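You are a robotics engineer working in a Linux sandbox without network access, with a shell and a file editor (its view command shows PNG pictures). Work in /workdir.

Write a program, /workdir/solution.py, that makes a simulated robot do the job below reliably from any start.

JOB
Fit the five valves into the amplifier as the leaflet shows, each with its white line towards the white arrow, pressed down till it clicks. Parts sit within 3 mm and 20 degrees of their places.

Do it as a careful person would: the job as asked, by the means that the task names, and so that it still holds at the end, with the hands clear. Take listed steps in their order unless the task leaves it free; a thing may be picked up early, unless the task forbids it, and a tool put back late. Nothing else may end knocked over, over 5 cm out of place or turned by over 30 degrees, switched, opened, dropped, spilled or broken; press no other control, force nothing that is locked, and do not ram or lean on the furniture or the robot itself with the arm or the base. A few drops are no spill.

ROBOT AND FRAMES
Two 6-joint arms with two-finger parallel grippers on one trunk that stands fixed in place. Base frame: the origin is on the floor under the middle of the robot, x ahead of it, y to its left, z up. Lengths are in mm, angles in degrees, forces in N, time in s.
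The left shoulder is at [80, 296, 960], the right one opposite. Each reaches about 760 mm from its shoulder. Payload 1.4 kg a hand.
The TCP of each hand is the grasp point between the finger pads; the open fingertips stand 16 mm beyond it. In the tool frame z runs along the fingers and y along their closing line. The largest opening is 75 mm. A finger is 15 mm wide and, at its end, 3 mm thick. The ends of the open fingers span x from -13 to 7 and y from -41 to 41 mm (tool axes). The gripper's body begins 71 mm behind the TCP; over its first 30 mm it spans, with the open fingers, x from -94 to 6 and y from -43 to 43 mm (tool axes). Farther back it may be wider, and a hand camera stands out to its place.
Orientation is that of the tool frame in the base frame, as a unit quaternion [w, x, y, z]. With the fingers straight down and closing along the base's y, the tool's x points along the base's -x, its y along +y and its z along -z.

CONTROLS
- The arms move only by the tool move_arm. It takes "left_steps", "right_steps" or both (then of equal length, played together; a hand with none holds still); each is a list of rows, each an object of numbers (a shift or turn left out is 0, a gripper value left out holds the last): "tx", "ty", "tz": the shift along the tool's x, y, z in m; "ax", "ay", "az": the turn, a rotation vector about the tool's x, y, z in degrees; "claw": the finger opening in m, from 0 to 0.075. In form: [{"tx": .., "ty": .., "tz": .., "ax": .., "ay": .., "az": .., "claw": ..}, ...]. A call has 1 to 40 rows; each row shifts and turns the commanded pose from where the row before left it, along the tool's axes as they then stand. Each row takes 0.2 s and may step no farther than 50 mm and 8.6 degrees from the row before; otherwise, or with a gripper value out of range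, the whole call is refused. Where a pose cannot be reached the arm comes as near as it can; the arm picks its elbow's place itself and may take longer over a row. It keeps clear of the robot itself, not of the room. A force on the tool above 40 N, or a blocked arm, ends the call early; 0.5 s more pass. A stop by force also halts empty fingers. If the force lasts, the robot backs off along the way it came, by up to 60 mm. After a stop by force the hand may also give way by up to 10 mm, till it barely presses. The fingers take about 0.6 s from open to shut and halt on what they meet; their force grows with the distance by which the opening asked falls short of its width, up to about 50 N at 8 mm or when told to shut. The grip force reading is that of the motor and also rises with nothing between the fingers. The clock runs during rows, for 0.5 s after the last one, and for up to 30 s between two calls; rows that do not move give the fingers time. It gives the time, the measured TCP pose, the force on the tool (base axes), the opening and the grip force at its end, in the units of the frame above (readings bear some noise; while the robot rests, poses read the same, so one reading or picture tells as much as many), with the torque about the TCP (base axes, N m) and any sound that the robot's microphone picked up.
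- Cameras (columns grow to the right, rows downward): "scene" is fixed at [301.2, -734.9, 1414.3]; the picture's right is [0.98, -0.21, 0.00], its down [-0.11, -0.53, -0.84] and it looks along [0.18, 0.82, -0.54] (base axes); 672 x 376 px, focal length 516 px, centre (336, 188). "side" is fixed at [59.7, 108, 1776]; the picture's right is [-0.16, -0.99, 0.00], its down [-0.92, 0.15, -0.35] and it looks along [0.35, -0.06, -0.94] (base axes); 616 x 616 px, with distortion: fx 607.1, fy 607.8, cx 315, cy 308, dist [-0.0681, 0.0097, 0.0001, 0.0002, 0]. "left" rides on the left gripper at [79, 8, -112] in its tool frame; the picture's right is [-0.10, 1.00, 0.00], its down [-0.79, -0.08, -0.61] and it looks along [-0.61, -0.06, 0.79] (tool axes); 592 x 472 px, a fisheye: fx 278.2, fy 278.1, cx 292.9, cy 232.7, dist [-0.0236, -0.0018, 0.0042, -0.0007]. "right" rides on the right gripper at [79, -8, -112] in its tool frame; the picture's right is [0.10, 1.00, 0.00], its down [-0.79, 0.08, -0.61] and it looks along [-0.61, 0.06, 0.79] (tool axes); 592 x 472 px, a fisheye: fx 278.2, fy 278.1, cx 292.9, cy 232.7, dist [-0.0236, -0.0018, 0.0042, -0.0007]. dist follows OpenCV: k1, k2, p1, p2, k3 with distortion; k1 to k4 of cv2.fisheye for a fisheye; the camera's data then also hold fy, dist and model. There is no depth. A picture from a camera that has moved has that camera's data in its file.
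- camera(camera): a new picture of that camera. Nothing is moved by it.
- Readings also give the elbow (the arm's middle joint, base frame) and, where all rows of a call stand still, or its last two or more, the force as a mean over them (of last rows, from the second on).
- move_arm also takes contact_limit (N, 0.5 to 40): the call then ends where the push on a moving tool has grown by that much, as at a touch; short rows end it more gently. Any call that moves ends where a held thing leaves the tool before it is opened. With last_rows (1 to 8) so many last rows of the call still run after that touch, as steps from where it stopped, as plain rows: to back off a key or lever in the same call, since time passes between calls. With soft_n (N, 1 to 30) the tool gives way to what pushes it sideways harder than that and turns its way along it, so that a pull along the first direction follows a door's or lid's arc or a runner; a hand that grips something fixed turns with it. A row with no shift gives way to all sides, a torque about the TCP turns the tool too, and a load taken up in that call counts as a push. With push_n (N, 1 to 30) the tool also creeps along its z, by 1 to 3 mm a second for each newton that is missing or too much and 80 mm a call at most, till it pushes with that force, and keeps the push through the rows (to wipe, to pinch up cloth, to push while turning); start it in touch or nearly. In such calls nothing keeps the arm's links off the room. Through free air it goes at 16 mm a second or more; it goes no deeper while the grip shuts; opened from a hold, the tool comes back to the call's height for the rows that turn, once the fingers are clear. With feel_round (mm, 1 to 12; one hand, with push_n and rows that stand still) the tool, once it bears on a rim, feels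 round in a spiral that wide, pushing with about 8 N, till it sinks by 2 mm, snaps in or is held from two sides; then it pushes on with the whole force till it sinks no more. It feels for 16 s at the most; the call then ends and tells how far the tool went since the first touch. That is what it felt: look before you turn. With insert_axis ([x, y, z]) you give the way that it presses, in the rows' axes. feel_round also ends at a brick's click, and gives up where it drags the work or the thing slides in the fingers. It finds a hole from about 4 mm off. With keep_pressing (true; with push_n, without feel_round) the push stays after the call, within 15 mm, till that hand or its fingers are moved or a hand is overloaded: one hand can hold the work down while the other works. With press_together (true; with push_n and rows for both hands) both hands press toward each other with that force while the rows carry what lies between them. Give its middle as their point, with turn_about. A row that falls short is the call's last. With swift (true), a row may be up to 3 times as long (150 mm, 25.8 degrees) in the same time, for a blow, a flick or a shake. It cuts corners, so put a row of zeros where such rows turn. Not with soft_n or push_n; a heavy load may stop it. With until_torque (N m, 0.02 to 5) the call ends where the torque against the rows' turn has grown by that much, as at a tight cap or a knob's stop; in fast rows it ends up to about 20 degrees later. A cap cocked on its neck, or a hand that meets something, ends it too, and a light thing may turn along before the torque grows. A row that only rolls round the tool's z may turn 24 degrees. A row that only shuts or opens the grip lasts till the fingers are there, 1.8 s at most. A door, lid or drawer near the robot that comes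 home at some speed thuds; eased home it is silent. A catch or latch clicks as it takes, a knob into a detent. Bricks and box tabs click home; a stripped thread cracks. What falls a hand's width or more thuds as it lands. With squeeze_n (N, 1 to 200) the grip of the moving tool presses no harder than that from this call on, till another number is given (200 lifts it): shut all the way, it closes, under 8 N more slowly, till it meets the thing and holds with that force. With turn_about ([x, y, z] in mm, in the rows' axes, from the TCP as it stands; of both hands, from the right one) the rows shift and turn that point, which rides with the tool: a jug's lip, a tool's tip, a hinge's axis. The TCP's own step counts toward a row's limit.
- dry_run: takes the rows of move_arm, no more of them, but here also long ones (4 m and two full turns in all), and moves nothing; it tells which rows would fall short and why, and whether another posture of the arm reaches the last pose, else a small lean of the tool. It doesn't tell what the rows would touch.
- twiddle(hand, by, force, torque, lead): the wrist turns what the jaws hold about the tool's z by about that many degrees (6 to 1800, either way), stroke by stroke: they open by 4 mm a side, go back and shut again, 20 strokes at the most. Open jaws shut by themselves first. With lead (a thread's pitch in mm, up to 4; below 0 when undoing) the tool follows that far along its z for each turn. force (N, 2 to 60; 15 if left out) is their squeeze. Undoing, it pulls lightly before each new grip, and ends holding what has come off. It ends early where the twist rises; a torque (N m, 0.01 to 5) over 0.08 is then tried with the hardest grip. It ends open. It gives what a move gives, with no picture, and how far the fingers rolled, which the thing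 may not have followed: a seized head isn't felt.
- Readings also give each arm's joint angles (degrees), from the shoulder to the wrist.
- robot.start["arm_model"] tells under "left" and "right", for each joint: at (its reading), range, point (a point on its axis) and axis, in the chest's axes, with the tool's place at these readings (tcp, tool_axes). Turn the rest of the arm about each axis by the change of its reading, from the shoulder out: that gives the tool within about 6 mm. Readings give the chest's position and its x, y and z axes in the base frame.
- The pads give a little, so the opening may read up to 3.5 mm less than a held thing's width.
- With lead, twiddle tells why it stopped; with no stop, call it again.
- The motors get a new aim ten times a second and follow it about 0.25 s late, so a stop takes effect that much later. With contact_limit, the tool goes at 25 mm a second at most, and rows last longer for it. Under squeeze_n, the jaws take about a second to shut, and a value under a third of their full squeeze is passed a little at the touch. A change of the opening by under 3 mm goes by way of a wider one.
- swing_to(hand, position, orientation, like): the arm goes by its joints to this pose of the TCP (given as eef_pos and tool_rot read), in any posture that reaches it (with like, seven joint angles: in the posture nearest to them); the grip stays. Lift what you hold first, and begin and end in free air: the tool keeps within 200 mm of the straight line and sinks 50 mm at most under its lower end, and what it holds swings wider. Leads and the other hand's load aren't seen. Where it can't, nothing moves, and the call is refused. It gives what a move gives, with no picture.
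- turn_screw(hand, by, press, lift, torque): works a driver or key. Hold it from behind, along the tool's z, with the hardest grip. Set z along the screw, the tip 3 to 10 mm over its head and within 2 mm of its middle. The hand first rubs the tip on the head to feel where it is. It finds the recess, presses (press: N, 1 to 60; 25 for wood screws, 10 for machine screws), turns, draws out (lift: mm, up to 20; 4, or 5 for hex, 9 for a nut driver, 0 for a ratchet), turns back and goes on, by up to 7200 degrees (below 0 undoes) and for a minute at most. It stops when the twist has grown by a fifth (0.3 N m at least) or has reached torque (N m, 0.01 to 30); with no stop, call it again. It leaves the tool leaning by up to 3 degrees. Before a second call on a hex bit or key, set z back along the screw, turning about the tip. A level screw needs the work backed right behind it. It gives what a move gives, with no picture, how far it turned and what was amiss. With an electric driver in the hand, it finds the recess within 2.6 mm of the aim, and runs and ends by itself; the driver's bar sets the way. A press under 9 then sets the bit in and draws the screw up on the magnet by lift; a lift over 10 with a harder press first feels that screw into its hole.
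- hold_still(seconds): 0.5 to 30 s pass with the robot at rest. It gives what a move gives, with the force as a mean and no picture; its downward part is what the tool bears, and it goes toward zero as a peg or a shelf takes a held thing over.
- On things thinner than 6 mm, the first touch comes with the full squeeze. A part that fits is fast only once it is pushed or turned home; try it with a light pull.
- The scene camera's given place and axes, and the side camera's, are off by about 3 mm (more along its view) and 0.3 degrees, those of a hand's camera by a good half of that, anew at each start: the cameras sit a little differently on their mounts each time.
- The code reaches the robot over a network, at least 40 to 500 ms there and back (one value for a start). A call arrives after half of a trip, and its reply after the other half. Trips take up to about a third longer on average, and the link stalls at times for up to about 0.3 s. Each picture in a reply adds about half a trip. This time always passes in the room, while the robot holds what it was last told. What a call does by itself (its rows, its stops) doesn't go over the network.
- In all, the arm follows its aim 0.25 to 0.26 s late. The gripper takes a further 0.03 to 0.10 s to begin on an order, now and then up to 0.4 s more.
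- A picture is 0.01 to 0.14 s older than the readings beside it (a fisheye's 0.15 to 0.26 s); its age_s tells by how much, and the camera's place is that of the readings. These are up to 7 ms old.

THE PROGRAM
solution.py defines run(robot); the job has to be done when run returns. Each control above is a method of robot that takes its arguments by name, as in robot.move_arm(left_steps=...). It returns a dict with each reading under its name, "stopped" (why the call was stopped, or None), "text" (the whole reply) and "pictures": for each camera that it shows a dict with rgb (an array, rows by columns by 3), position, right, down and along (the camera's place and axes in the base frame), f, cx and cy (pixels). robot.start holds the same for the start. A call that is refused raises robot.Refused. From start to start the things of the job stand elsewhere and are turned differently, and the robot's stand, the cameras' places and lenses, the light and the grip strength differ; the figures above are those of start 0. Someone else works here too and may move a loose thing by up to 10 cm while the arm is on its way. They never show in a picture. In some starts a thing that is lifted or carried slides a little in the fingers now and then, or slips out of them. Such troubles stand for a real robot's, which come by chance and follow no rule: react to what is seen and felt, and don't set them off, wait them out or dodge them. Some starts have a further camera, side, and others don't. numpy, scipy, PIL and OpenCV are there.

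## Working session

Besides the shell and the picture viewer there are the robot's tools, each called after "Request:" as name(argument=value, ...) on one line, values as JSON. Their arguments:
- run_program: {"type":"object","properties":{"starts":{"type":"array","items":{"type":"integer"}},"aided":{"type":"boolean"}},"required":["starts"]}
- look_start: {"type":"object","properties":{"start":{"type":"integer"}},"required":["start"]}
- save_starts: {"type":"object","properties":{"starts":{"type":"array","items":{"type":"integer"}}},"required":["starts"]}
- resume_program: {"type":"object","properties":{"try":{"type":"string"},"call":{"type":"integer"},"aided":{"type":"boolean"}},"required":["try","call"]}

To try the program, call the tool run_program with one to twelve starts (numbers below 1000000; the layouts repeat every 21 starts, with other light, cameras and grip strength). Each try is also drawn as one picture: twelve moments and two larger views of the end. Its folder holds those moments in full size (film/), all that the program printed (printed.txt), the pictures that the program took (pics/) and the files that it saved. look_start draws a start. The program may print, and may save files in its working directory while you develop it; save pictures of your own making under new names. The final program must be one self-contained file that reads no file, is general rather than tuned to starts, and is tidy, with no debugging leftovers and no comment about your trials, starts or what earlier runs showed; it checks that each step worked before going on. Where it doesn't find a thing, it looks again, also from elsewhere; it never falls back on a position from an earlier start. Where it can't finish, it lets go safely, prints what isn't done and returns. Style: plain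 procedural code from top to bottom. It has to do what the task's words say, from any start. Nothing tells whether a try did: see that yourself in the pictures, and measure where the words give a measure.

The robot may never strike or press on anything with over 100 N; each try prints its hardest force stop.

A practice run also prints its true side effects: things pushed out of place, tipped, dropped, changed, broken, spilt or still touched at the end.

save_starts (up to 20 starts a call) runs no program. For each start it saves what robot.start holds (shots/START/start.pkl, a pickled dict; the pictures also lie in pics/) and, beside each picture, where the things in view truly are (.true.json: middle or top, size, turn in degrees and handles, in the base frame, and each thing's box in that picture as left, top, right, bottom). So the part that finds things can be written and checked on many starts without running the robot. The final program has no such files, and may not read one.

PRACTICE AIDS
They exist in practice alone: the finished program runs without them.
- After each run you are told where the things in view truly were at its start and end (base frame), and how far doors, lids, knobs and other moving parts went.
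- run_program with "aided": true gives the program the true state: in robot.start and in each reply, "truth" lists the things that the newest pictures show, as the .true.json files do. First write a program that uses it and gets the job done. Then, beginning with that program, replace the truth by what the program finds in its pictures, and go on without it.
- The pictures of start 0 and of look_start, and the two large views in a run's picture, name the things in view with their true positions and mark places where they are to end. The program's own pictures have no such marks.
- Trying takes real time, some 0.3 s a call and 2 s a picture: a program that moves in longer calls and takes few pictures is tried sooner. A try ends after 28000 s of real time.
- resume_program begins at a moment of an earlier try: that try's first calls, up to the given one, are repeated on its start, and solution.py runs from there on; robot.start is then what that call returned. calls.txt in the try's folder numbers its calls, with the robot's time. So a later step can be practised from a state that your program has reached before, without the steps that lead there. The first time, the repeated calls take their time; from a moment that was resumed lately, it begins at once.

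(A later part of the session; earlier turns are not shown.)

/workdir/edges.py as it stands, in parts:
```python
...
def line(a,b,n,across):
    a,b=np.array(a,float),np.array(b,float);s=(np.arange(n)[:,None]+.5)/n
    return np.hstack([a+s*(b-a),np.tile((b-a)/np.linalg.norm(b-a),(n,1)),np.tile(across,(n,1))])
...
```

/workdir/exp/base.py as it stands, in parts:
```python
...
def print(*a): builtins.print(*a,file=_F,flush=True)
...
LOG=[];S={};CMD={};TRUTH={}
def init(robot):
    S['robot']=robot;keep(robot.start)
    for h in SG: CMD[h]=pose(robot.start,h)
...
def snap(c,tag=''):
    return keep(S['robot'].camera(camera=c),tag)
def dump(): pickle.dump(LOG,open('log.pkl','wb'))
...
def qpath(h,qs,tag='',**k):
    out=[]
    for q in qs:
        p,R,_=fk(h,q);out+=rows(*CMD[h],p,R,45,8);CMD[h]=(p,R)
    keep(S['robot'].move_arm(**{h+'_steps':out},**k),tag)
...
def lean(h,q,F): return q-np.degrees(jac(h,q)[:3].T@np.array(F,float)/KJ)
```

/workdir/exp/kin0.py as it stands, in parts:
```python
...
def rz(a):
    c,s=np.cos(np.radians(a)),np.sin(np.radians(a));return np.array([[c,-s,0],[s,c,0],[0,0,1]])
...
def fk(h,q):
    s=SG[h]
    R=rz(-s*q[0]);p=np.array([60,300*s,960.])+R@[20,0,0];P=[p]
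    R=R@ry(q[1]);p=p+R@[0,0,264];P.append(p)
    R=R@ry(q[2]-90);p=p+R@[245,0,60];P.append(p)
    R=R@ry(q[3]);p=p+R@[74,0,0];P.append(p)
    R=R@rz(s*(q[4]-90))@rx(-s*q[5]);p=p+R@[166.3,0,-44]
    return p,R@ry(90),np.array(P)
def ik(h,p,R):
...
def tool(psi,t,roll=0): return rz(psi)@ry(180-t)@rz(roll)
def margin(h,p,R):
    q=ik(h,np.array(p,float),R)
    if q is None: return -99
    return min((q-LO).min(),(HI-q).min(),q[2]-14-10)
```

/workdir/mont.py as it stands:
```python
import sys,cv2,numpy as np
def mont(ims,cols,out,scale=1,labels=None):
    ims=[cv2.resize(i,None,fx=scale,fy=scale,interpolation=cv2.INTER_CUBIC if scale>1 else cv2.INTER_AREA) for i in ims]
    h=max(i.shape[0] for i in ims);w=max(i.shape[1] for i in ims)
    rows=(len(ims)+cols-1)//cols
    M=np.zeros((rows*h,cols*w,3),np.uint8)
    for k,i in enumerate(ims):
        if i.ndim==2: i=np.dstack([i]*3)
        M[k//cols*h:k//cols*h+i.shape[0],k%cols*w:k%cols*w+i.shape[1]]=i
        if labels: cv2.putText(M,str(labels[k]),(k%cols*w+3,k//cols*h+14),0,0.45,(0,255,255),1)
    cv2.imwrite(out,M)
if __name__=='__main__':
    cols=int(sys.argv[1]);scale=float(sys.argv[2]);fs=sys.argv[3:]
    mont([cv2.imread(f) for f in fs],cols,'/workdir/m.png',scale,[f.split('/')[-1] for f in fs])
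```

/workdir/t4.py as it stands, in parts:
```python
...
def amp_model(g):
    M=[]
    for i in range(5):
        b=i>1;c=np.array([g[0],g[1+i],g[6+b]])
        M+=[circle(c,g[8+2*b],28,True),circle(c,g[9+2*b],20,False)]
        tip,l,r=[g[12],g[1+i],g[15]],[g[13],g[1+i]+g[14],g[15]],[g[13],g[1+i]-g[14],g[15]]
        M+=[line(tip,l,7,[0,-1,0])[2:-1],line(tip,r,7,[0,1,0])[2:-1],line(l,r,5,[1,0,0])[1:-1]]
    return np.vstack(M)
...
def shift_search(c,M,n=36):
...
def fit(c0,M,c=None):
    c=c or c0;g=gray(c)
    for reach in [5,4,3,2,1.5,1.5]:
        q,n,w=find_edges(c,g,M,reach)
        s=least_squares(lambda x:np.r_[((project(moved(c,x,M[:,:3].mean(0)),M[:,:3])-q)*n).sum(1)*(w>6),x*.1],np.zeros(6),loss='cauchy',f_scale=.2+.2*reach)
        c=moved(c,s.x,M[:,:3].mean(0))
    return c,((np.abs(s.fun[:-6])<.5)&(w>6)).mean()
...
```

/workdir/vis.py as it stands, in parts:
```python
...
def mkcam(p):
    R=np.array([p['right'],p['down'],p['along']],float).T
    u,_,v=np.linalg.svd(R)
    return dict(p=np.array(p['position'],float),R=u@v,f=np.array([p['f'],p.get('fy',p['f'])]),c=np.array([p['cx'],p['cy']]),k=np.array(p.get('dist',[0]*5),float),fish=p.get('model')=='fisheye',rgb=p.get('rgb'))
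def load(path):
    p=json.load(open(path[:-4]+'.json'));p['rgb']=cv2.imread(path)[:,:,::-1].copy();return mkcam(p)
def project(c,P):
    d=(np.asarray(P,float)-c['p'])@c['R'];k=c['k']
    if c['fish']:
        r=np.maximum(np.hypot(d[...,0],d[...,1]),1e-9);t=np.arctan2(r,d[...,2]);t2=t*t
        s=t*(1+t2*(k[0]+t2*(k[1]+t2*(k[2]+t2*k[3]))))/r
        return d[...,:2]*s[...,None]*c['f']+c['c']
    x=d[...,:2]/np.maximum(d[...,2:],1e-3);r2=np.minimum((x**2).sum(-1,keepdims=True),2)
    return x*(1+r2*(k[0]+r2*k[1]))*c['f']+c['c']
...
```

Request:
run_program(starts=[16], aided=true)

```text
start 16: the program crashed; ended at 128 s after 94 calls; force stops 0; side effects: valve rect is still touched; picture: runs/013_start16/film.png
truly, at the start (base frame, mm): small preamp valve middle [426.0, 185.0, 809.0], turned -75.0 degrees; small preamp valve middle [445.0, 293.0, 809.0], turned -130.0 degrees; brown based power valve middle [334.0, 233.0, 803.0], turned -3.0 degrees; brown based power valve middle [448.0, 70.0, 803.0], turned -68.0 degrees; tall rectifier valve middle [560.0, 109.0, 814.0], turned -80.0 degrees; drive pedal footswitch middle [594.0, -315.0, 806.0], slid to -0.0 (shut 0.0, open 2.0); echo pedal footswitch middle [594.0, -435.0, 806.0], slid to -0.0 (shut 0.0, open 2.0); drive pedal middle [630.0, -315.0, 778.0], turned -90.0 degrees; valve amplifier middle [550.0, -100.0, 815.0], turned -90.0 degrees; drive gain knob middle [666.0, -298.0, 803.0], turned to 135.0 degrees (shut 0.0, open 270.0); drive tone knob middle [666.0, -332.0, 803.0], turned to 135.0 degrees (shut 0.0, open 270.0); echo pedal middle [630.0, -435.0, 778.0], turned -90.0 degrees; valve rack middle [481.0, 234.0, 774.0], turned -100.0 degrees; echo time knob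 middle [666.0, -418.0, 803.0], turned to 135.0 degrees (shut 0.0, open 270.0); echo mix knob middle [666.0, -452.0, 803.0], turned to 135.0 degrees (shut 0.0, open 270.0); patch lead plug middle [699.0, -331.0, 778.0], turned -90.0 degrees
truly, at the end (base frame, mm): small preamp valve middle [527.0, 0.0, 841.0], turned -89.0 degrees; small preamp valve middle [445.0, 293.0, 809.0], turned -130.0 degrees; brown based power valve middle [334.0, 233.0, 803.0], turned -3.0 degrees; brown based power valve middle [528.0, -92.0, 857.0], turned -89.0 degrees; tall rectifier valve middle [527.0, -164.0, 878.0], turned -90.0 degrees; valve amplifier middle [550.0, -100.0, 815.0], turned -90.0 degrees; drive pedal footswitch middle [594.0, -315.0, 806.0], slid to -0.0 (shut 0.0, open 2.0); drive gain knob middle [666.0, -298.0, 803.0], turned to 135.0 degrees (shut 0.0, open 270.0); drive pedal middle [630.0, -315.0, 778.0], turned -90.0 degrees; drive tone knob middle [666.0, -332.0, 803.0], turned to 135.0 degrees (shut 0.0, open 270.0); amplifier leaflet middle [775.0, -40.0, 893.0], turned -90.0 degrees; patch lead plug middle [699.0, -331.0, 778.0], turned -90.0 degrees; echo pedal footswitch middle [594.0, -435.0, 806.0], slid to -0.0 (shut 0.0, open 2.0); echo time knob middle [666.0, -418.0, 803.0], turned to 135.0 degrees (shut 0.0, open 270.0); echo pedal middle [630.0, -435.0, 778.0], turned -90.0 degrees; echo mix knob middle [666.0, -452.0, 803.0], turned to 135.0 degrees (shut 0.0, open 270.0)
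truly, parts that move: drive pedal footswitch slides from 0 (shut) to 2 (open) mm: -0 at the start, -0 to -0 on the way, -0 at the end; echo pedal footswitch slides from 0 (shut) to 2 (open) mm: -0 at the start, -0 to -0 on the way, -0 at the end; drive gain knob turns from 0 (shut) to 270 (open) degrees: 135 at the start, 135 to 135 on the way, 135 at the end; drive tone knob turns from 0 (shut) to 270 (open) degrees: 135 at the start, 135 to 135 on the way, 135 at the end; echo time knob turns from 0 (shut) to 270 (open) degrees: 135 at the start, 135 to 135 on the way, 135 at the end; echo mix knob turns from 0 (shut) to 270 (open) degrees: 135 at the start, 135 to 135 on the way, 135 at the end
Traceback (most recent call last):
  File "solution.py", line 159, in run
    if k<4: creep(h,pose(S['r'],h)[0]+e,pose(S['r'],h)[1],n=3)
            ~~~~~^^^^^^^^^^^^^^^^^^^^^^^^^^^^^^^^^^^^^^^^^^^^^
  File "solution.py", line 120, in creep
    q=ik(h,np.array(p,float),R);q0=qmeas(h);d=q-q0;s=PLAY*np.clip(d/.15,-1,1)
                                              ~^~~
TypeError: unsupported operand type(s) for -: 'NoneType' and 'float'
```

```bash
cd /workdir && cat runs/013_start16/log.txt | grep -v "^go\|{'stopped': None}" | cut -c1-260
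```

```text
claw 60 59.9 0.1 
settle l t 10.6 err [-0.8  0.5 -2.5] [0.  0.4 0.1] F [1.1, -0.1, -0.4] w 59.9 
creep l t 12.7 err [-0.6 -0.3 -1.7] [0.  0.1 0. ] F [-5.6, 1.7, 1.8] w 59.9 
claw 0 19.7 36.1 
   TRUE [[427.0, 186.0, 809.0], -75.0, 1, [781.0, 838.0]]
tcp [426.2 184.1 830.6]
margin 42.676200756072106
settle l t 25.7 err [-0.5  1.4 -4.5] [0.3 0.5 0.1] F [3.5, -2.0, 0.9] w 19.6 
   TRUE [[527.0, 5.0, 870.0], -89.0, 1, [842.0, 899.0]]
creep l t 27.8 err [0.3 1.5 0.1] [-0.2  0.1  0.2] F [0.8, 0.1, 2.2] w 19.6 
   TRUE [[528.0, 3.0, 860.0], -89.0, 1, [832.0, 888.0]]
creep l t 29.8 err [0.4 0.6 0.9] [-0.  -0.1 -0. ] F [0.7, 1.2, 2.0] w 19.6 
   TRUE [[527.0, 0.0, 853.0], -89.0, 1, [824.0, 881.0]]
creep l t 31.9 err [0.8 0.1 2.3] [-0.2 -0.2 -0. ] F [1.1, -0.6, 3.4] w 19.6 
   TRUE [[527.0, 0.0, 848.0], -89.0, 1, [820.0, 876.0]]
3 p [ 0.2  0.6 -5.4] F [-3.15, 2.15, 1.72]
   TRUE [[527.0, 0.0, 847.0], -89.0, 1, [819.0, 876.0]]
6 p [ 0.3  0.8 -6.9] F [1.64, -1.11, 4.98]
   TRUE [[527.0, 0.0, 847.0], -89.0, 1, [818.0, 875.0]]
9 p [-0.2  1.1 -9.4] F [2.09, -1.38, 8.44]
   TRUE [[527.0, 0.0, 845.0], -89.0, 1, [817.0, 873.0]]
12 p [ -1.2   0.7 -11.4] F [1.26, -0.8, 11.63]
   TRUE [[527.0, 0.0, 844.0], -89.0, 1, [816.0, 872.0]]
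15 p [ -2.6   1.5 -15.8] F [-0.03, -0.32, 13.91]
    {'stopped': None, 'heard': 'snap'}
   TRUE [[527.0, 0.0, 841.0], -89.0, 1, [813.0, 869.0]]
18 p [ -4.    2.  -18.1] F [1.05, -1.13, 19.54]
   TRUE [[527.0, 0.0, 841.0], -89.0, 0, [813.0, 869.0]]
21 p [ -4.4   2.8 -19.7] F [0.49, -0.13, 21.89]
   TRUE [[527.0, 0.0, 841.0], -89.0, 0, [813.0, 869.0]]
   TRUE [[527.0, 0.0, 841.0], -89.0, 0, [813.0, 869.0]]
claw 50 49.7 0.0 
after open [ -2.1   2.7 -12.9]
   TRUE [[527.0, 0.0, 841.0], -89.0, 0, [813.0, 869.0]]
   TRUE [[527.0, 0.0, 841.0], -89.0, 0, [813.0, 869.0]]
claw 60 59.8 0.2 
settle l t 61.1 err [-0.7  1.5 -2.1] [0.2 0.2 0.1] F [0.4, -0.2, 0.3] w 59.8 
creep l t 63.1 err [-1.  -0.2 -1.7] [ 0.3  0.3 -0. ] F [-4.0, 2.3, 1.9] w 59.8 
claw 0 27.6 36.9 
   TRUE [[449.0, 71.0, 804.0], -68.0, 2, [760.0, 848.0]]
tcp [449.1  69.1 837.9]
margin 38.684618952742326
settle l t 75.9 err [-1.2  2.  -9.7] [0.6 0.9 0. ] F [-0.4, 1.0, -1.6] w 27.6 
   TRUE [[526.0, -86.0, 883.0], -90.0, 3, [839.0, 928.0]]
creep l t 78.0 err [-1.4  3.3 -3.5] [0.5 0.5 0.3] F [-6.8, 7.0, -0.6] w 27.1 
   TRUE [[525.0, -87.0, 876.0], -89.0, 3, [831.0, 920.0]]
creep l t 80.0 err [-1.7  2.7 -2.3] [0.3 0.6 0.2] F [-6.4, 7.9, -1.2] w 27.1 
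   TRUE [[525.0, -89.0, 870.0], -89.0, 4, [826.0, 915.0]]
creep l t 82.1 err [-2.2  2.  -2. ] [0.2 0.3 0. ] F [-8.1, 8.2, -0.9] w 27.1 
   TRUE [[525.0, -90.0, 870.0], -89.0, 4, [826.0, 915.0]]
creep l t 84.1 err [-2.   2.3 -2.5] [ 0.5  0.6 -0. ] F [-9.0, 7.7, -1.6] w 27.1 
   TRUE [[524.0, -90.0, 870.0], -89.0, 5, [825.0, 915.0]]
creep l t 86.2 err [ 2.9 -1.6  3.6] [-0.7 -0.8  0.1] F [1.5, -0.7, 3.3] w 27.1 
   TRUE [[527.0, -92.0, 867.0], -89.0, 4, [822.0, 911.0]]
3 p [ 3.  -1.4 -4.2] F [-1.42, 1.59, 1.33]
   TRUE [[527.0, -92.0, 866.0], -89.0, 3, [822.0, 911.0]]
6 p [ 2.6 -0.9 -5.8] F [-2.9, 2.76, 3.0]
   TRUE [[527.0, -92.0, 866.0], -89.0, 3, [822.0, 910.0]]
9 p [ 2.4 -0.7 -9. ] F [1.61, -1.52, 6.78]
   TRUE [[528.0, -92.0, 864.0], -89.0, 2, [820.0, 908.0]]
12 p [  1.1  -0.5 -13.2] F [2.13, -1.6, 11.16]
   TRUE [[528.0, -92.0, 861.0], -89.0, 2, [817.0, 905.0]]
STOP stopped in row 5 (left hand): the arm was blocked; the commanded pose is now the measured one
15 p [  3.8  -1.4 -13.1] F [-0.08, -0.39, 13.58]
    {'stopped': 'stopped in row 5 (left hand): the arm was blocked; the commanded pose is now the measured one', 'heard': 'snap', 'stops so far': 1, 'stopped in row 5 (left hand)': 'the arm was blocked; the commanded pose is now the measured one'}
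   TRUE [[528.0, -92.0, 857.0], -89.0, 2, [813.0, 901.0]]
   TRUE [[528.0, -92.0, 857.0], -89.0, 2, [813.0, 901.0]]
claw 50 50.4 0.1 
after open [  3.5  -1.7 -12.8]
   TRUE [[528.0, -92.0, 857.0], -89.0, 1, [813.0, 901.0]]
   TRUE [[528.0, -92.0, 857.0], -89.0, 1, [813.0, 901.0]]
claw 60 60.4 0.0 
settle l t 112.1 err [-3.5  2.6 -4.8] [ 0.9  1.2 -0.4] F [-0.6, 0.7, 0.4] w 60.4 
creep l t 114.2 err [-4.1  2.1 -5.5] [ 1.   1.1 -0.2] F [-6.2, 2.8, 2.6] w 60.4 
claw 0 38.4 36.7 
   TRUE [[562.0, 111.0, 814.0], -80.0, 2, [759.0, 870.0]]
tcp [558.3 109.9 851.4]
margin 3.820719716956649
settle l t 127.6 err [ -1.8  30.3 -25.6] [1.9 1.8 0.7] F [7.2, -7.8, 0.8] w 38.4 
   TRUE [[527.0, -164.0, 878.0], -90.0, 7, [821.0, 935.0]]
```

```bash
cd /workdir
cat > t8.py <<'E'
from vis import *
L=pickle.load(open('runs/008_start4/log.pkl','rb'));ims=[];lab=[]
def pose(r,h):
    w,x,y,z=r[h+'_tool_rot'];return np.array(r[h+'_eef_pos']),Rot.from_quat([x,y,z,w]).as_matrix()
for r in L:
    if r['tag'] in('side75','side0','front32','front75'):
        c=mkcam(r['pictures']['right']);p,R=pose(r['last'],'left')
        side=r['tag'].startswith('side')
        a,b=np.meshgrid(np.arange(-130,130,.5),np.arange(-220,40,.5))
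        P=np.dstack([a,0*a,b]) if side else np.dstack([0*a,a,b])
        print(r['tag'],R.T@(c['p']-p))
        uv=project(c,P@R.T+p).astype(np.float32);im=cv2.remap(c['rgb'],uv[...,0],uv[...,1],cv2.INTER_CUBIC)[:,:,::-1]
        im=(255*(im/255.)**.6).astype(np.uint8).copy()
        for k in range(-120,130,20): cv2.line(im,((k+130)*2,0),((k+130)*2,520),(0,255,0) if k==0 else (90,140,90),1)
        for k in range(-220,40,20): cv2.line(im,(0,(k+220)*2),(520,(k+220)*2),(0,255,0) if k==0 else (90,140,90),1)
        ims.append(im);lab.append(r['tag'])
mont(ims,2,'m.png',1,lab)
E
python t8.py
```

```text
side75 [   0.54 -330.49  -45.57]
side0 [   0.74 -330.49  -45.57]
front32 [-331.29  -10.48  -57.11]
front75 [-330.55   -8.86  -57.48]
```

View /workdir/m.png

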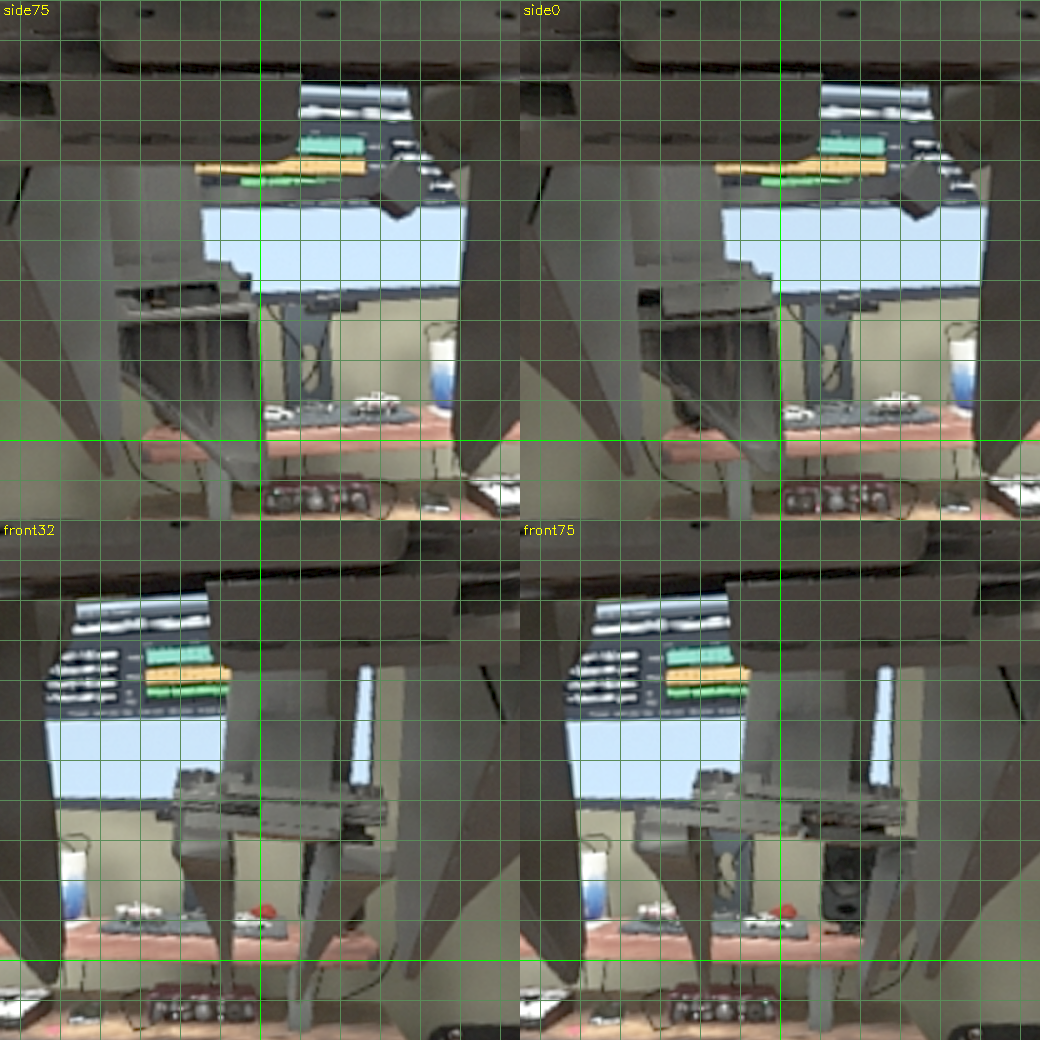

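```bash
cd /workdir
cat > t9.py <<'E'
from t4 import *
def pose(r,h):
    w,x,y,z=r[h+'_tool_rot'];return np.array(r[h+'_eef_pos']),Rot.from_quat([x,y,z,w]).as_matrix()
D={}
for d,A in [('005_start3',(650,-100)),('005_start6',(600,-50)),('005_start7',(550,-150))]:
    L=pickle.load(open(f'runs/{d}/log.pkl','rb'));M=amp_model(G);M[:,:2]+=A;D[d]=[]
    for r in L[1:]:
        if 'right' not in r['pictures']: continue
        c=mkcam(r['pictures']['right']);c2,ok=fit(c,M,shift_search(c,M))
        if ok<.6: continue
        p,R=pose(r['last'],'right');Q=c2['R']@c['R'].T
        D[d].append((ik('right',p,R),Q@(p-c['p'])+c2['p'],Q@R,ik('right',*r['cmd']['right'])))
pickle.dump(D,open('t9.pkl','wb'))
for d in D:
    print(d)
    for q,p,R,qc in D[d]:
        p0,R0,_=fk('right',q);print(q.round(),'dp',(p-p0).round(1),'rot(tool)',np.degrees(Rot.from_matrix(R0.T@R).as_rotvec()).round(1),'dq',(ik('right',p,R)-q).round(1))
E
python t9.py
```

```text
005_start3
[28. 17. 81. 65. 98. 27.] dp [3.7 1.  8.1] rot(tool) [-0.9  1.1 -2.2] dq [-0.5  1.9 -4.5  3.2 -1.5 -2.6]
[20. 42. 74. 22. 91.  1.] dp [-2.1 -2.2  0.1] rot(tool) [-0.4  0.8 -2.3] dq [-0.1 -0.  -0.4  1.2 -0.5 -2.3]
[20. 43. 72. 18. 89. -0.] dp [0.8 0.1 2.9] rot(tool) [-0.8 -0.1 -2.6] dq [-0.1 -0.  -0.5  0.5 -0.9 -2.6]
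[ 15.  43.  75.  20. 106.  17.] dp [ 0.5 -1.4  2.1] rot(tool) [-0.9  0.  -2.7] dq [-0.2 -0.2 -0.1 -0.  -1.1 -3. ]
[ 15.  41.  74.  22. 108.  19.] dp [-0.6 -2.   0.7] rot(tool) [-0.6  0.5 -2.4] dq [-0.3 -0.  -0.4  0.6 -0.9 -2.6]
[ 22.  58.  30.  60. 102.  19.] dp [4.4 0.  2.7] rot(tool) [-0.8 -0.6 -2.2] dq [-0.2  1.2 -2.7  0.6 -0.7 -2.6]
[ 22.  59.  31.  62. 101.  20.] dp [ 0.5 -1.6  0.1] rot(tool) [-0.5  0.3 -2.4] dq [-0.2  0.7 -1.4  0.8 -0.6 -2.6]
[ 28.  47.  71.  21. 126.  32.] dp [-1.2 -3.3 -0.8] rot(tool) [-0.6  0.8 -2.9] dq [-0.4 -0.2  0.1  0.4 -1.1 -2.9]
[ 28.  46.  72.  18. 128.  33.] dp [ 0.  -3.1 -0.1] rot(tool) [-0.5  0.4 -2.6] dq [-0.4 -0.1  0.1 -0.  -0.9 -2.9]
[20. 45. 72. 18. 98.  7.] dp [ 2.8 -8.2  1.5] rot(tool) [ 1.  -0.1 -1.2] dq [-0.6 -0.  -0.2  0.2  0.6 -1.6]
[21. 45. 72. 19. 95.  5.] dp [ 1.1 -3.1  1.3] rot(tool) [-0.4  0.1 -2.3] dq [-0.3  0.  -0.4  0.5 -0.6 -2.6]
[21. 45. 72. 19. 95.  5.] dp [ 1.  -3.1  1.3] rot(tool) [-0.4  0.1 -2.4] dq [-0.3 -0.  -0.4  0.5 -0.6 -2.6]
[21. 45. 72. 19. 95.  5.] dp [ 1.2 -3.1  1.2] rot(tool) [-0.5  0.2 -2.4] dq [-0.3  0.1 -0.5  0.5 -0.7 -2.6]
[21. 45. 72. 19. 95.  5.] dp [ 1.3 -3.3  1.1] rot(tool) [-0.4  0.2 -2.4] dq [-0.3  0.1 -0.5  0.5 -0.7 -2.6]
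[21. 45. 72. 19. 95.  5.] dp [ 1.4 -3.4  1.1] rot(tool) [-0.4  0.2 -2.3] dq [-0.4  0.1 -0.6  0.6 -0.7 -2.6]
[21. 45. 72. 19. 95.  5.] dp [ 1.2 -3.4  1.2] rot(tool) [-0.5  0.1 -2.4] dq [-0.4  0.  -0.4  0.5 -0.7 -2.6]
[21. 45. 72. 19. 95.  5.] dp [ 1.1 -3.2  1.1] rot(tool) [-0.5  0.1 -2.4] dq [-0.3 -0.  -0.3  0.3 -0.7 -2.6]
[21. 45. 72. 19. 95.  5.] dp [ 0.6 -2.4  1.1] rot(tool) [-0.5  0.1 -2.4] dq [-0.2 -0.  -0.2  0.3 -0.7 -2.6]
[21. 45. 72. 19. 95.  5.] dp [ 0.6 -2.2  1.2] rot(tool) [-0.4  0.1 -2.5] dq [-0.2 -0.  -0.2  0.3 -0.6 -2.6]
[21. 45. 73. 19. 95.  5.] dp [ 0.2 -1.7  1.2] rot(tool) [-0.6  0.2 -2.5] dq [-0.2 -0.  -0.4  0.6 -0.7 -2.6]
[21. 45. 73. 19. 95.  5.] dp [ 0.6 -1.9  1.2] rot(tool) [-0.5  0.2 -2.4] dq [-0.2  0.  -0.4  0.6 -0.7 -2.6]
[21. 45. 73. 19. 95.  5.] dp [ 0.5 -1.6  1.1] rot(tool) [-0.6  0.2 -2.5] dq [-0.2  0.1 -0.5  0.6 -0.7 -2.6]
005_start6
[28. 36. 84. 18. 96.  7.] dp [-8.2 -4.3 -5.8] rot(tool) [ 2.1  3.5 -0. ] dq [ 0.5  1.  -2.1  4.9  2.   0.9]
[28. 37. 83. 14. 95.  5.] dp [-2.   1.3 -0.5] rot(tool) [ 1.5  1.7 -0.5] dq [ 0.7  1.  -2.6  3.4  1.9  0.3]
[ 30.  47.  49.  53. 105.  26.] dp [8.  1.9 3.7] rot(tool) [ 1.7 -1.2 -0.1] dq [ 0.4  3.  -6.   2.7  2.3  0.2]
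[ 30.  49.  48.  57. 104.  27.] dp [-3.2 -3.3 -3. ] rot(tool) [ 2.4  1.8 -1. ] dq [ 0.3  2.9 -5.3  5.1  1.5  0. ]
[ 36.  44.  75.  25. 131.  39.] dp [-5.6 -0.2 -4.1] rot(tool) [ 1.6  1.7 -2.7] dq [ 0.5  1.6 -3.1  4.8  0.4 -0.2]
[ 36.  43.  76.  22. 134.  41.] dp [-1.  -0.7 -0.5] rot(tool) [ 2.  -0.1 -1.4] dq [ 0.5  1.6 -2.9  3.5  1.9  0.3]
[ 28.  39.  81.  18. 103.  13.] dp [-1.4 -8.4 -2.1] rot(tool) [5.3 1.5 2. ] dq [ 0.6  1.3 -2.7  4.3  5.1  3.3]
[ 28.  39.  81.  17. 100.  10.] dp [-2.6 -1.5 -2.8] rot(tool) [ 2.   1.9 -0.4] dq [ 0.6  1.2 -2.4  3.5  2.   0.4]
[ 28.  39.  81.  17. 100.  10.] dp [-2.7 -1.1 -2.7] rot(tool) [ 1.9  1.8 -0.5] dq [ 0.6  1.2 -2.3  3.4  1.9  0.4]
[ 28.  39.  81.  17. 100.  10.] dp [-2.5 -1.7 -2.8] rot(tool) [ 1.9  1.8 -0.5] dq [ 0.5  1.1 -2.2  3.3  1.9  0.3]
[ 28.  39.  81.  17. 100.  10.] dp [-2.3 -1.7 -2.9] rot(tool) [ 1.9  1.9 -0.5] dq [ 0.5  1.2 -2.4  3.5  1.9  0.3]
[ 29.  39.  82.  17. 100.  10.] dp [-2.2 -1.8 -2.8] rot(tool) [ 1.9  1.8 -0.5] dq [ 0.5  1.1 -2.3  3.3  1.9  0.3]
[ 29.  39.  82.  17. 100.  10.] dp [-2.2 -2.  -2.7] rot(tool) [ 2.   1.8 -0.4] dq [ 0.5  1.1 -2.3  3.4  2.   0.3]
[ 29.  39.  81.  17. 100.  10.] dp [-2.2 -1.8 -2.9] rot(tool) [ 1.9  1.8 -0.5] dq [ 0.5  1.2 -2.3  3.3  1.9  0.3]
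[ 29.  39.  82.  17. 100.  10.] dp [-2.5 -1.4 -2.8] rot(tool) [ 1.9  1.9 -0.5] dq [ 0.5  1.2 -2.4  3.5  1.9  0.4]
[ 29.  39.  82.  16. 100.  10.] dp [-2.1 -1.2 -2.2] rot(tool) [ 1.9  2.  -0.5] dq [ 0.5  1.3 -2.9  4.   1.8  0.3]
[ 29.  39.  83.  15. 100.  10.] dp [-2.5 -1.7 -2.9] rot(tool) [ 1.9  2.1 -0.5] dq [ 0.5  1.3 -2.6  3.9  1.8  0.4]
[ 29.  39.  83.  15. 100.  10.] dp [-2.4 -1.3 -2.8] rot(tool) [ 1.8  1.8 -0.5] dq [ 0.5  1.1 -2.2  3.3  1.9  0.3]
[ 29.  39.  83.  15. 100.  10.] dp [-2.3 -1.4 -3. ] rot(tool) [ 1.9  1.8 -0.4] dq [ 0.5  1.2 -2.3  3.4  1.9  0.4]
005_start7
[28. 17. 81. 66. 99. 27.] dp [4.8 1.  2.4] rot(tool) [-1.2  2.8  2.4] dq [-1.5  2.9 -4.6  3.4 -2.8  1.2]
[ 18.  19. 108.   9.  90.   0.] dp [-2.9 -1.4 -2.4] rot(tool) [-1.6  3.   3.1] dq [-1.1  1.2 -2.7  4.5 -2.4  2.2]
[ 18.  19. 110.   5.  88.  -2.] dp [1.5 1.  1.1] rot(tool) [-1.9  1.1  2.4] dq [-1.   0.9 -2.1  2.5 -2.6  1.6]
[ 12.  20. 110.   7. 104.  14.] dp [ 2.8  0.7 -1.5] rot(tool) [-1.5  2.1  1.5] dq [-1.   1.3 -2.5  2.8 -2.7  1.1]
[ 11.  18. 110.   8. 105.  16.] dp [ 3.3  0.7 -1.1] rot(tool) [-1.4  2.1  1.9] dq [-1.1  1.3 -2.5  2.7 -2.7  1.5]
[ 21.  23.  90.  36. 101.  18.] dp [ 7.5 -0.9  2. ] rot(tool) [-1.4  0.9  2.6] dq [-1.4  1.5 -2.8  1.5 -2.4  1.4]
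[ 21.  25.  88.  39. 100.  19.] dp [ 2.4 -1.6 -0.2] rot(tool) [-1.2  2.1  2.4] dq [-1.3  1.5 -2.6  2.5 -2.4  1.4]
[ 28.  23. 109.   7. 126.  32.] dp [ 3.1 -3.2 -3.3] rot(tool) [-0.9  2.8  1. ] dq [-1.7  0.7 -1.7  2.4 -3.4  0.8]
[ 29.  23. 110.   4. 129.  33.] dp [ 5.2 -3.9 -2.4] rot(tool) [-0.7  2.2  1.4] dq [-1.7  0.6 -1.6  1.9 -2.9  1. ]
[ 19.  21. 110.   5.  97.   6.] dp [ 3.3 -6.4 -0.9] rot(tool) [0.6 1.7 4.1] dq [-1.3  1.1 -2.3  2.9 -0.5  3.3]
[ 19.  21. 110.   5.  93.   4.] dp [ 1.4 -1.  -0.9] rot(tool) [-1.6  1.8  2.5] dq [-1.2  1.  -2.2  2.8 -2.6  1.7]
[ 19.  21. 110.   5.  93.   3.] dp [ 0.5 -1.1 -1.2] rot(tool) [-1.5  1.9  2.5] dq [-1.2  0.9 -2.   2.8 -2.5  1.7]
[ 19.  21. 110.   5.  93.   3.] dp [ 1.4 -1.4 -0.6] rot(tool) [-1.6  1.7  2.5] dq [-1.3  1.  -2.2  2.8 -2.6  1.7]
[ 19.  21. 110.   5.  93.   3.] dp [ 2.  -2.  -0.9] rot(tool) [-1.6  1.8  2.6] dq [-1.4  1.1 -2.3  2.9 -2.7  1.6]
[ 19.  21. 110.   5.  93.   3.] dp [ 2.  -2.4 -0.9] rot(tool) [-1.6  1.8  2.6] dq [-1.4  1.  -2.2  2.8 -2.7  1.6]
[ 19.  21. 110.   5.  93.   3.] dp [ 1.8 -2.1 -0.9] rot(tool) [-1.5  1.7  2.6] dq [-1.4  1.  -2.2  2.7 -2.6  1.6]
[ 19.  21. 110.   6.  93.   3.] dp [ 1.7 -1.8 -0.9] rot(tool) [-1.5  1.7  2.6] dq [-1.3  1.  -2.2  2.7 -2.6  1.7]
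[ 19.  21. 110.   5.  93.   3.] dp [ 1.5 -0.7 -1. ] rot(tool) [-1.6  1.7  2.5] dq [-1.2  1.  -2.2  2.7 -2.5  1.7]
[ 19.  21. 110.   5.  93.   3.] dp [ 1.6 -0.9 -0.8] rot(tool) [-1.6  1.8  2.5] dq [-1.2  1.1 -2.3  2.8 -2.6  1.7]
[ 19.  21. 110.   5.  93.   3.] dp [ 1.2 -0.7 -0.6] rot(tool) [-1.6  1.8  2.4] dq [-1.2  1.  -2.3  2.9 -2.6  1.6]
[ 19.  21. 110.   5.  93.   3.] dp [ 1.3 -0.6 -0.6] rot(tool) [-1.6  1.7  2.4] dq [-1.2  1.  -2.2  2.8 -2.5  1.7]
[ 19.  21. 110.   5.  93.   3.] dp [ 1.3 -0.5 -0.8] rot(tool) [-1.6  1.7  2.4] dq [-1.1  1.  -2.2  2.7 -2.5  1.7]
```

```bash
cd /workdir
cat > exp/e8.py <<'E'
def jgo(h,p,R,tail=3,tag=''):
    q1=ik(h,np.array(p,float),R);q0=ik(h,*CMD[h]);n=int(np.abs(q1-q0).max()/5)+1
    qs=[q0+(q1-q0)*(i+1)/n for i in range(n)]
    while len(qs)>15: qpath(h,qs[:15]);qs=qs[15:]
    qpath(h,qs+[q1]*tail)
def run(robot):
    init(robot);T={}
    def note(r):
        for t in r['truth']: T[(t['name'],tuple(t['centre']))]=t
    note(robot.start)
    jgo('left',(330,400,1030),tool(0,20),0)
    jgo('right',(400,-150,1020),tool(15,25));note(snap('right','amp0'))
    A=np.array([t['centre'] for k,t in T.items() if k[0]=='valve amplifier'][0]);print(A)
    jgo('right',(A[0]-90,A[1]-30,930),tool(25,45));note(snap('right','amp1'))
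    jgo('right',(A[0]-200,A[1]+120,1000),tool(45,30));note(snap('right','survey'))
    jgo('right',(300,-400,1030),tool(0,20),0)
    h='left'
    jgo(h,(A[0]-130,A[1]+110,1000),tool(-35,30));note(snap(h,'amp0'))
    jgo(h,(A[0]-90,A[1]+100,940),tool(-40,48));note(snap(h,'amp1'))
    for dx,dy,psi,t in [(-200,230,-10,28),(-200,420,0,28),(-80,230,-10,28),(-80,420,0,28)]:
        jgo(h,(A[0]+dx,A[1]+dy,1000),tool(psi,t));note(snap(h,'survey'))
    for k,t in list(T.items()):
        if not k[0].endswith('valve'): continue
        c=np.array(t['centre']);rad=np.degrees(np.arctan2(c[1]-300,c[0]-60))
        for da in(-35,35):
            R=tool(rad+da,40);p=np.array([*(c[:2]-35*rz(rad+da)[:2,0]),910])
            if margin(h,p,R)<8: continue
            jgo(h,p,R);snap(h,'look')['target']=t
    LOG[0]['all']=list(T.values())
    dump()
E
cat exp/kin0.py exp/cam0.py exp/base.py exp/e8.py > solution.py
```

```text
(no output)
```

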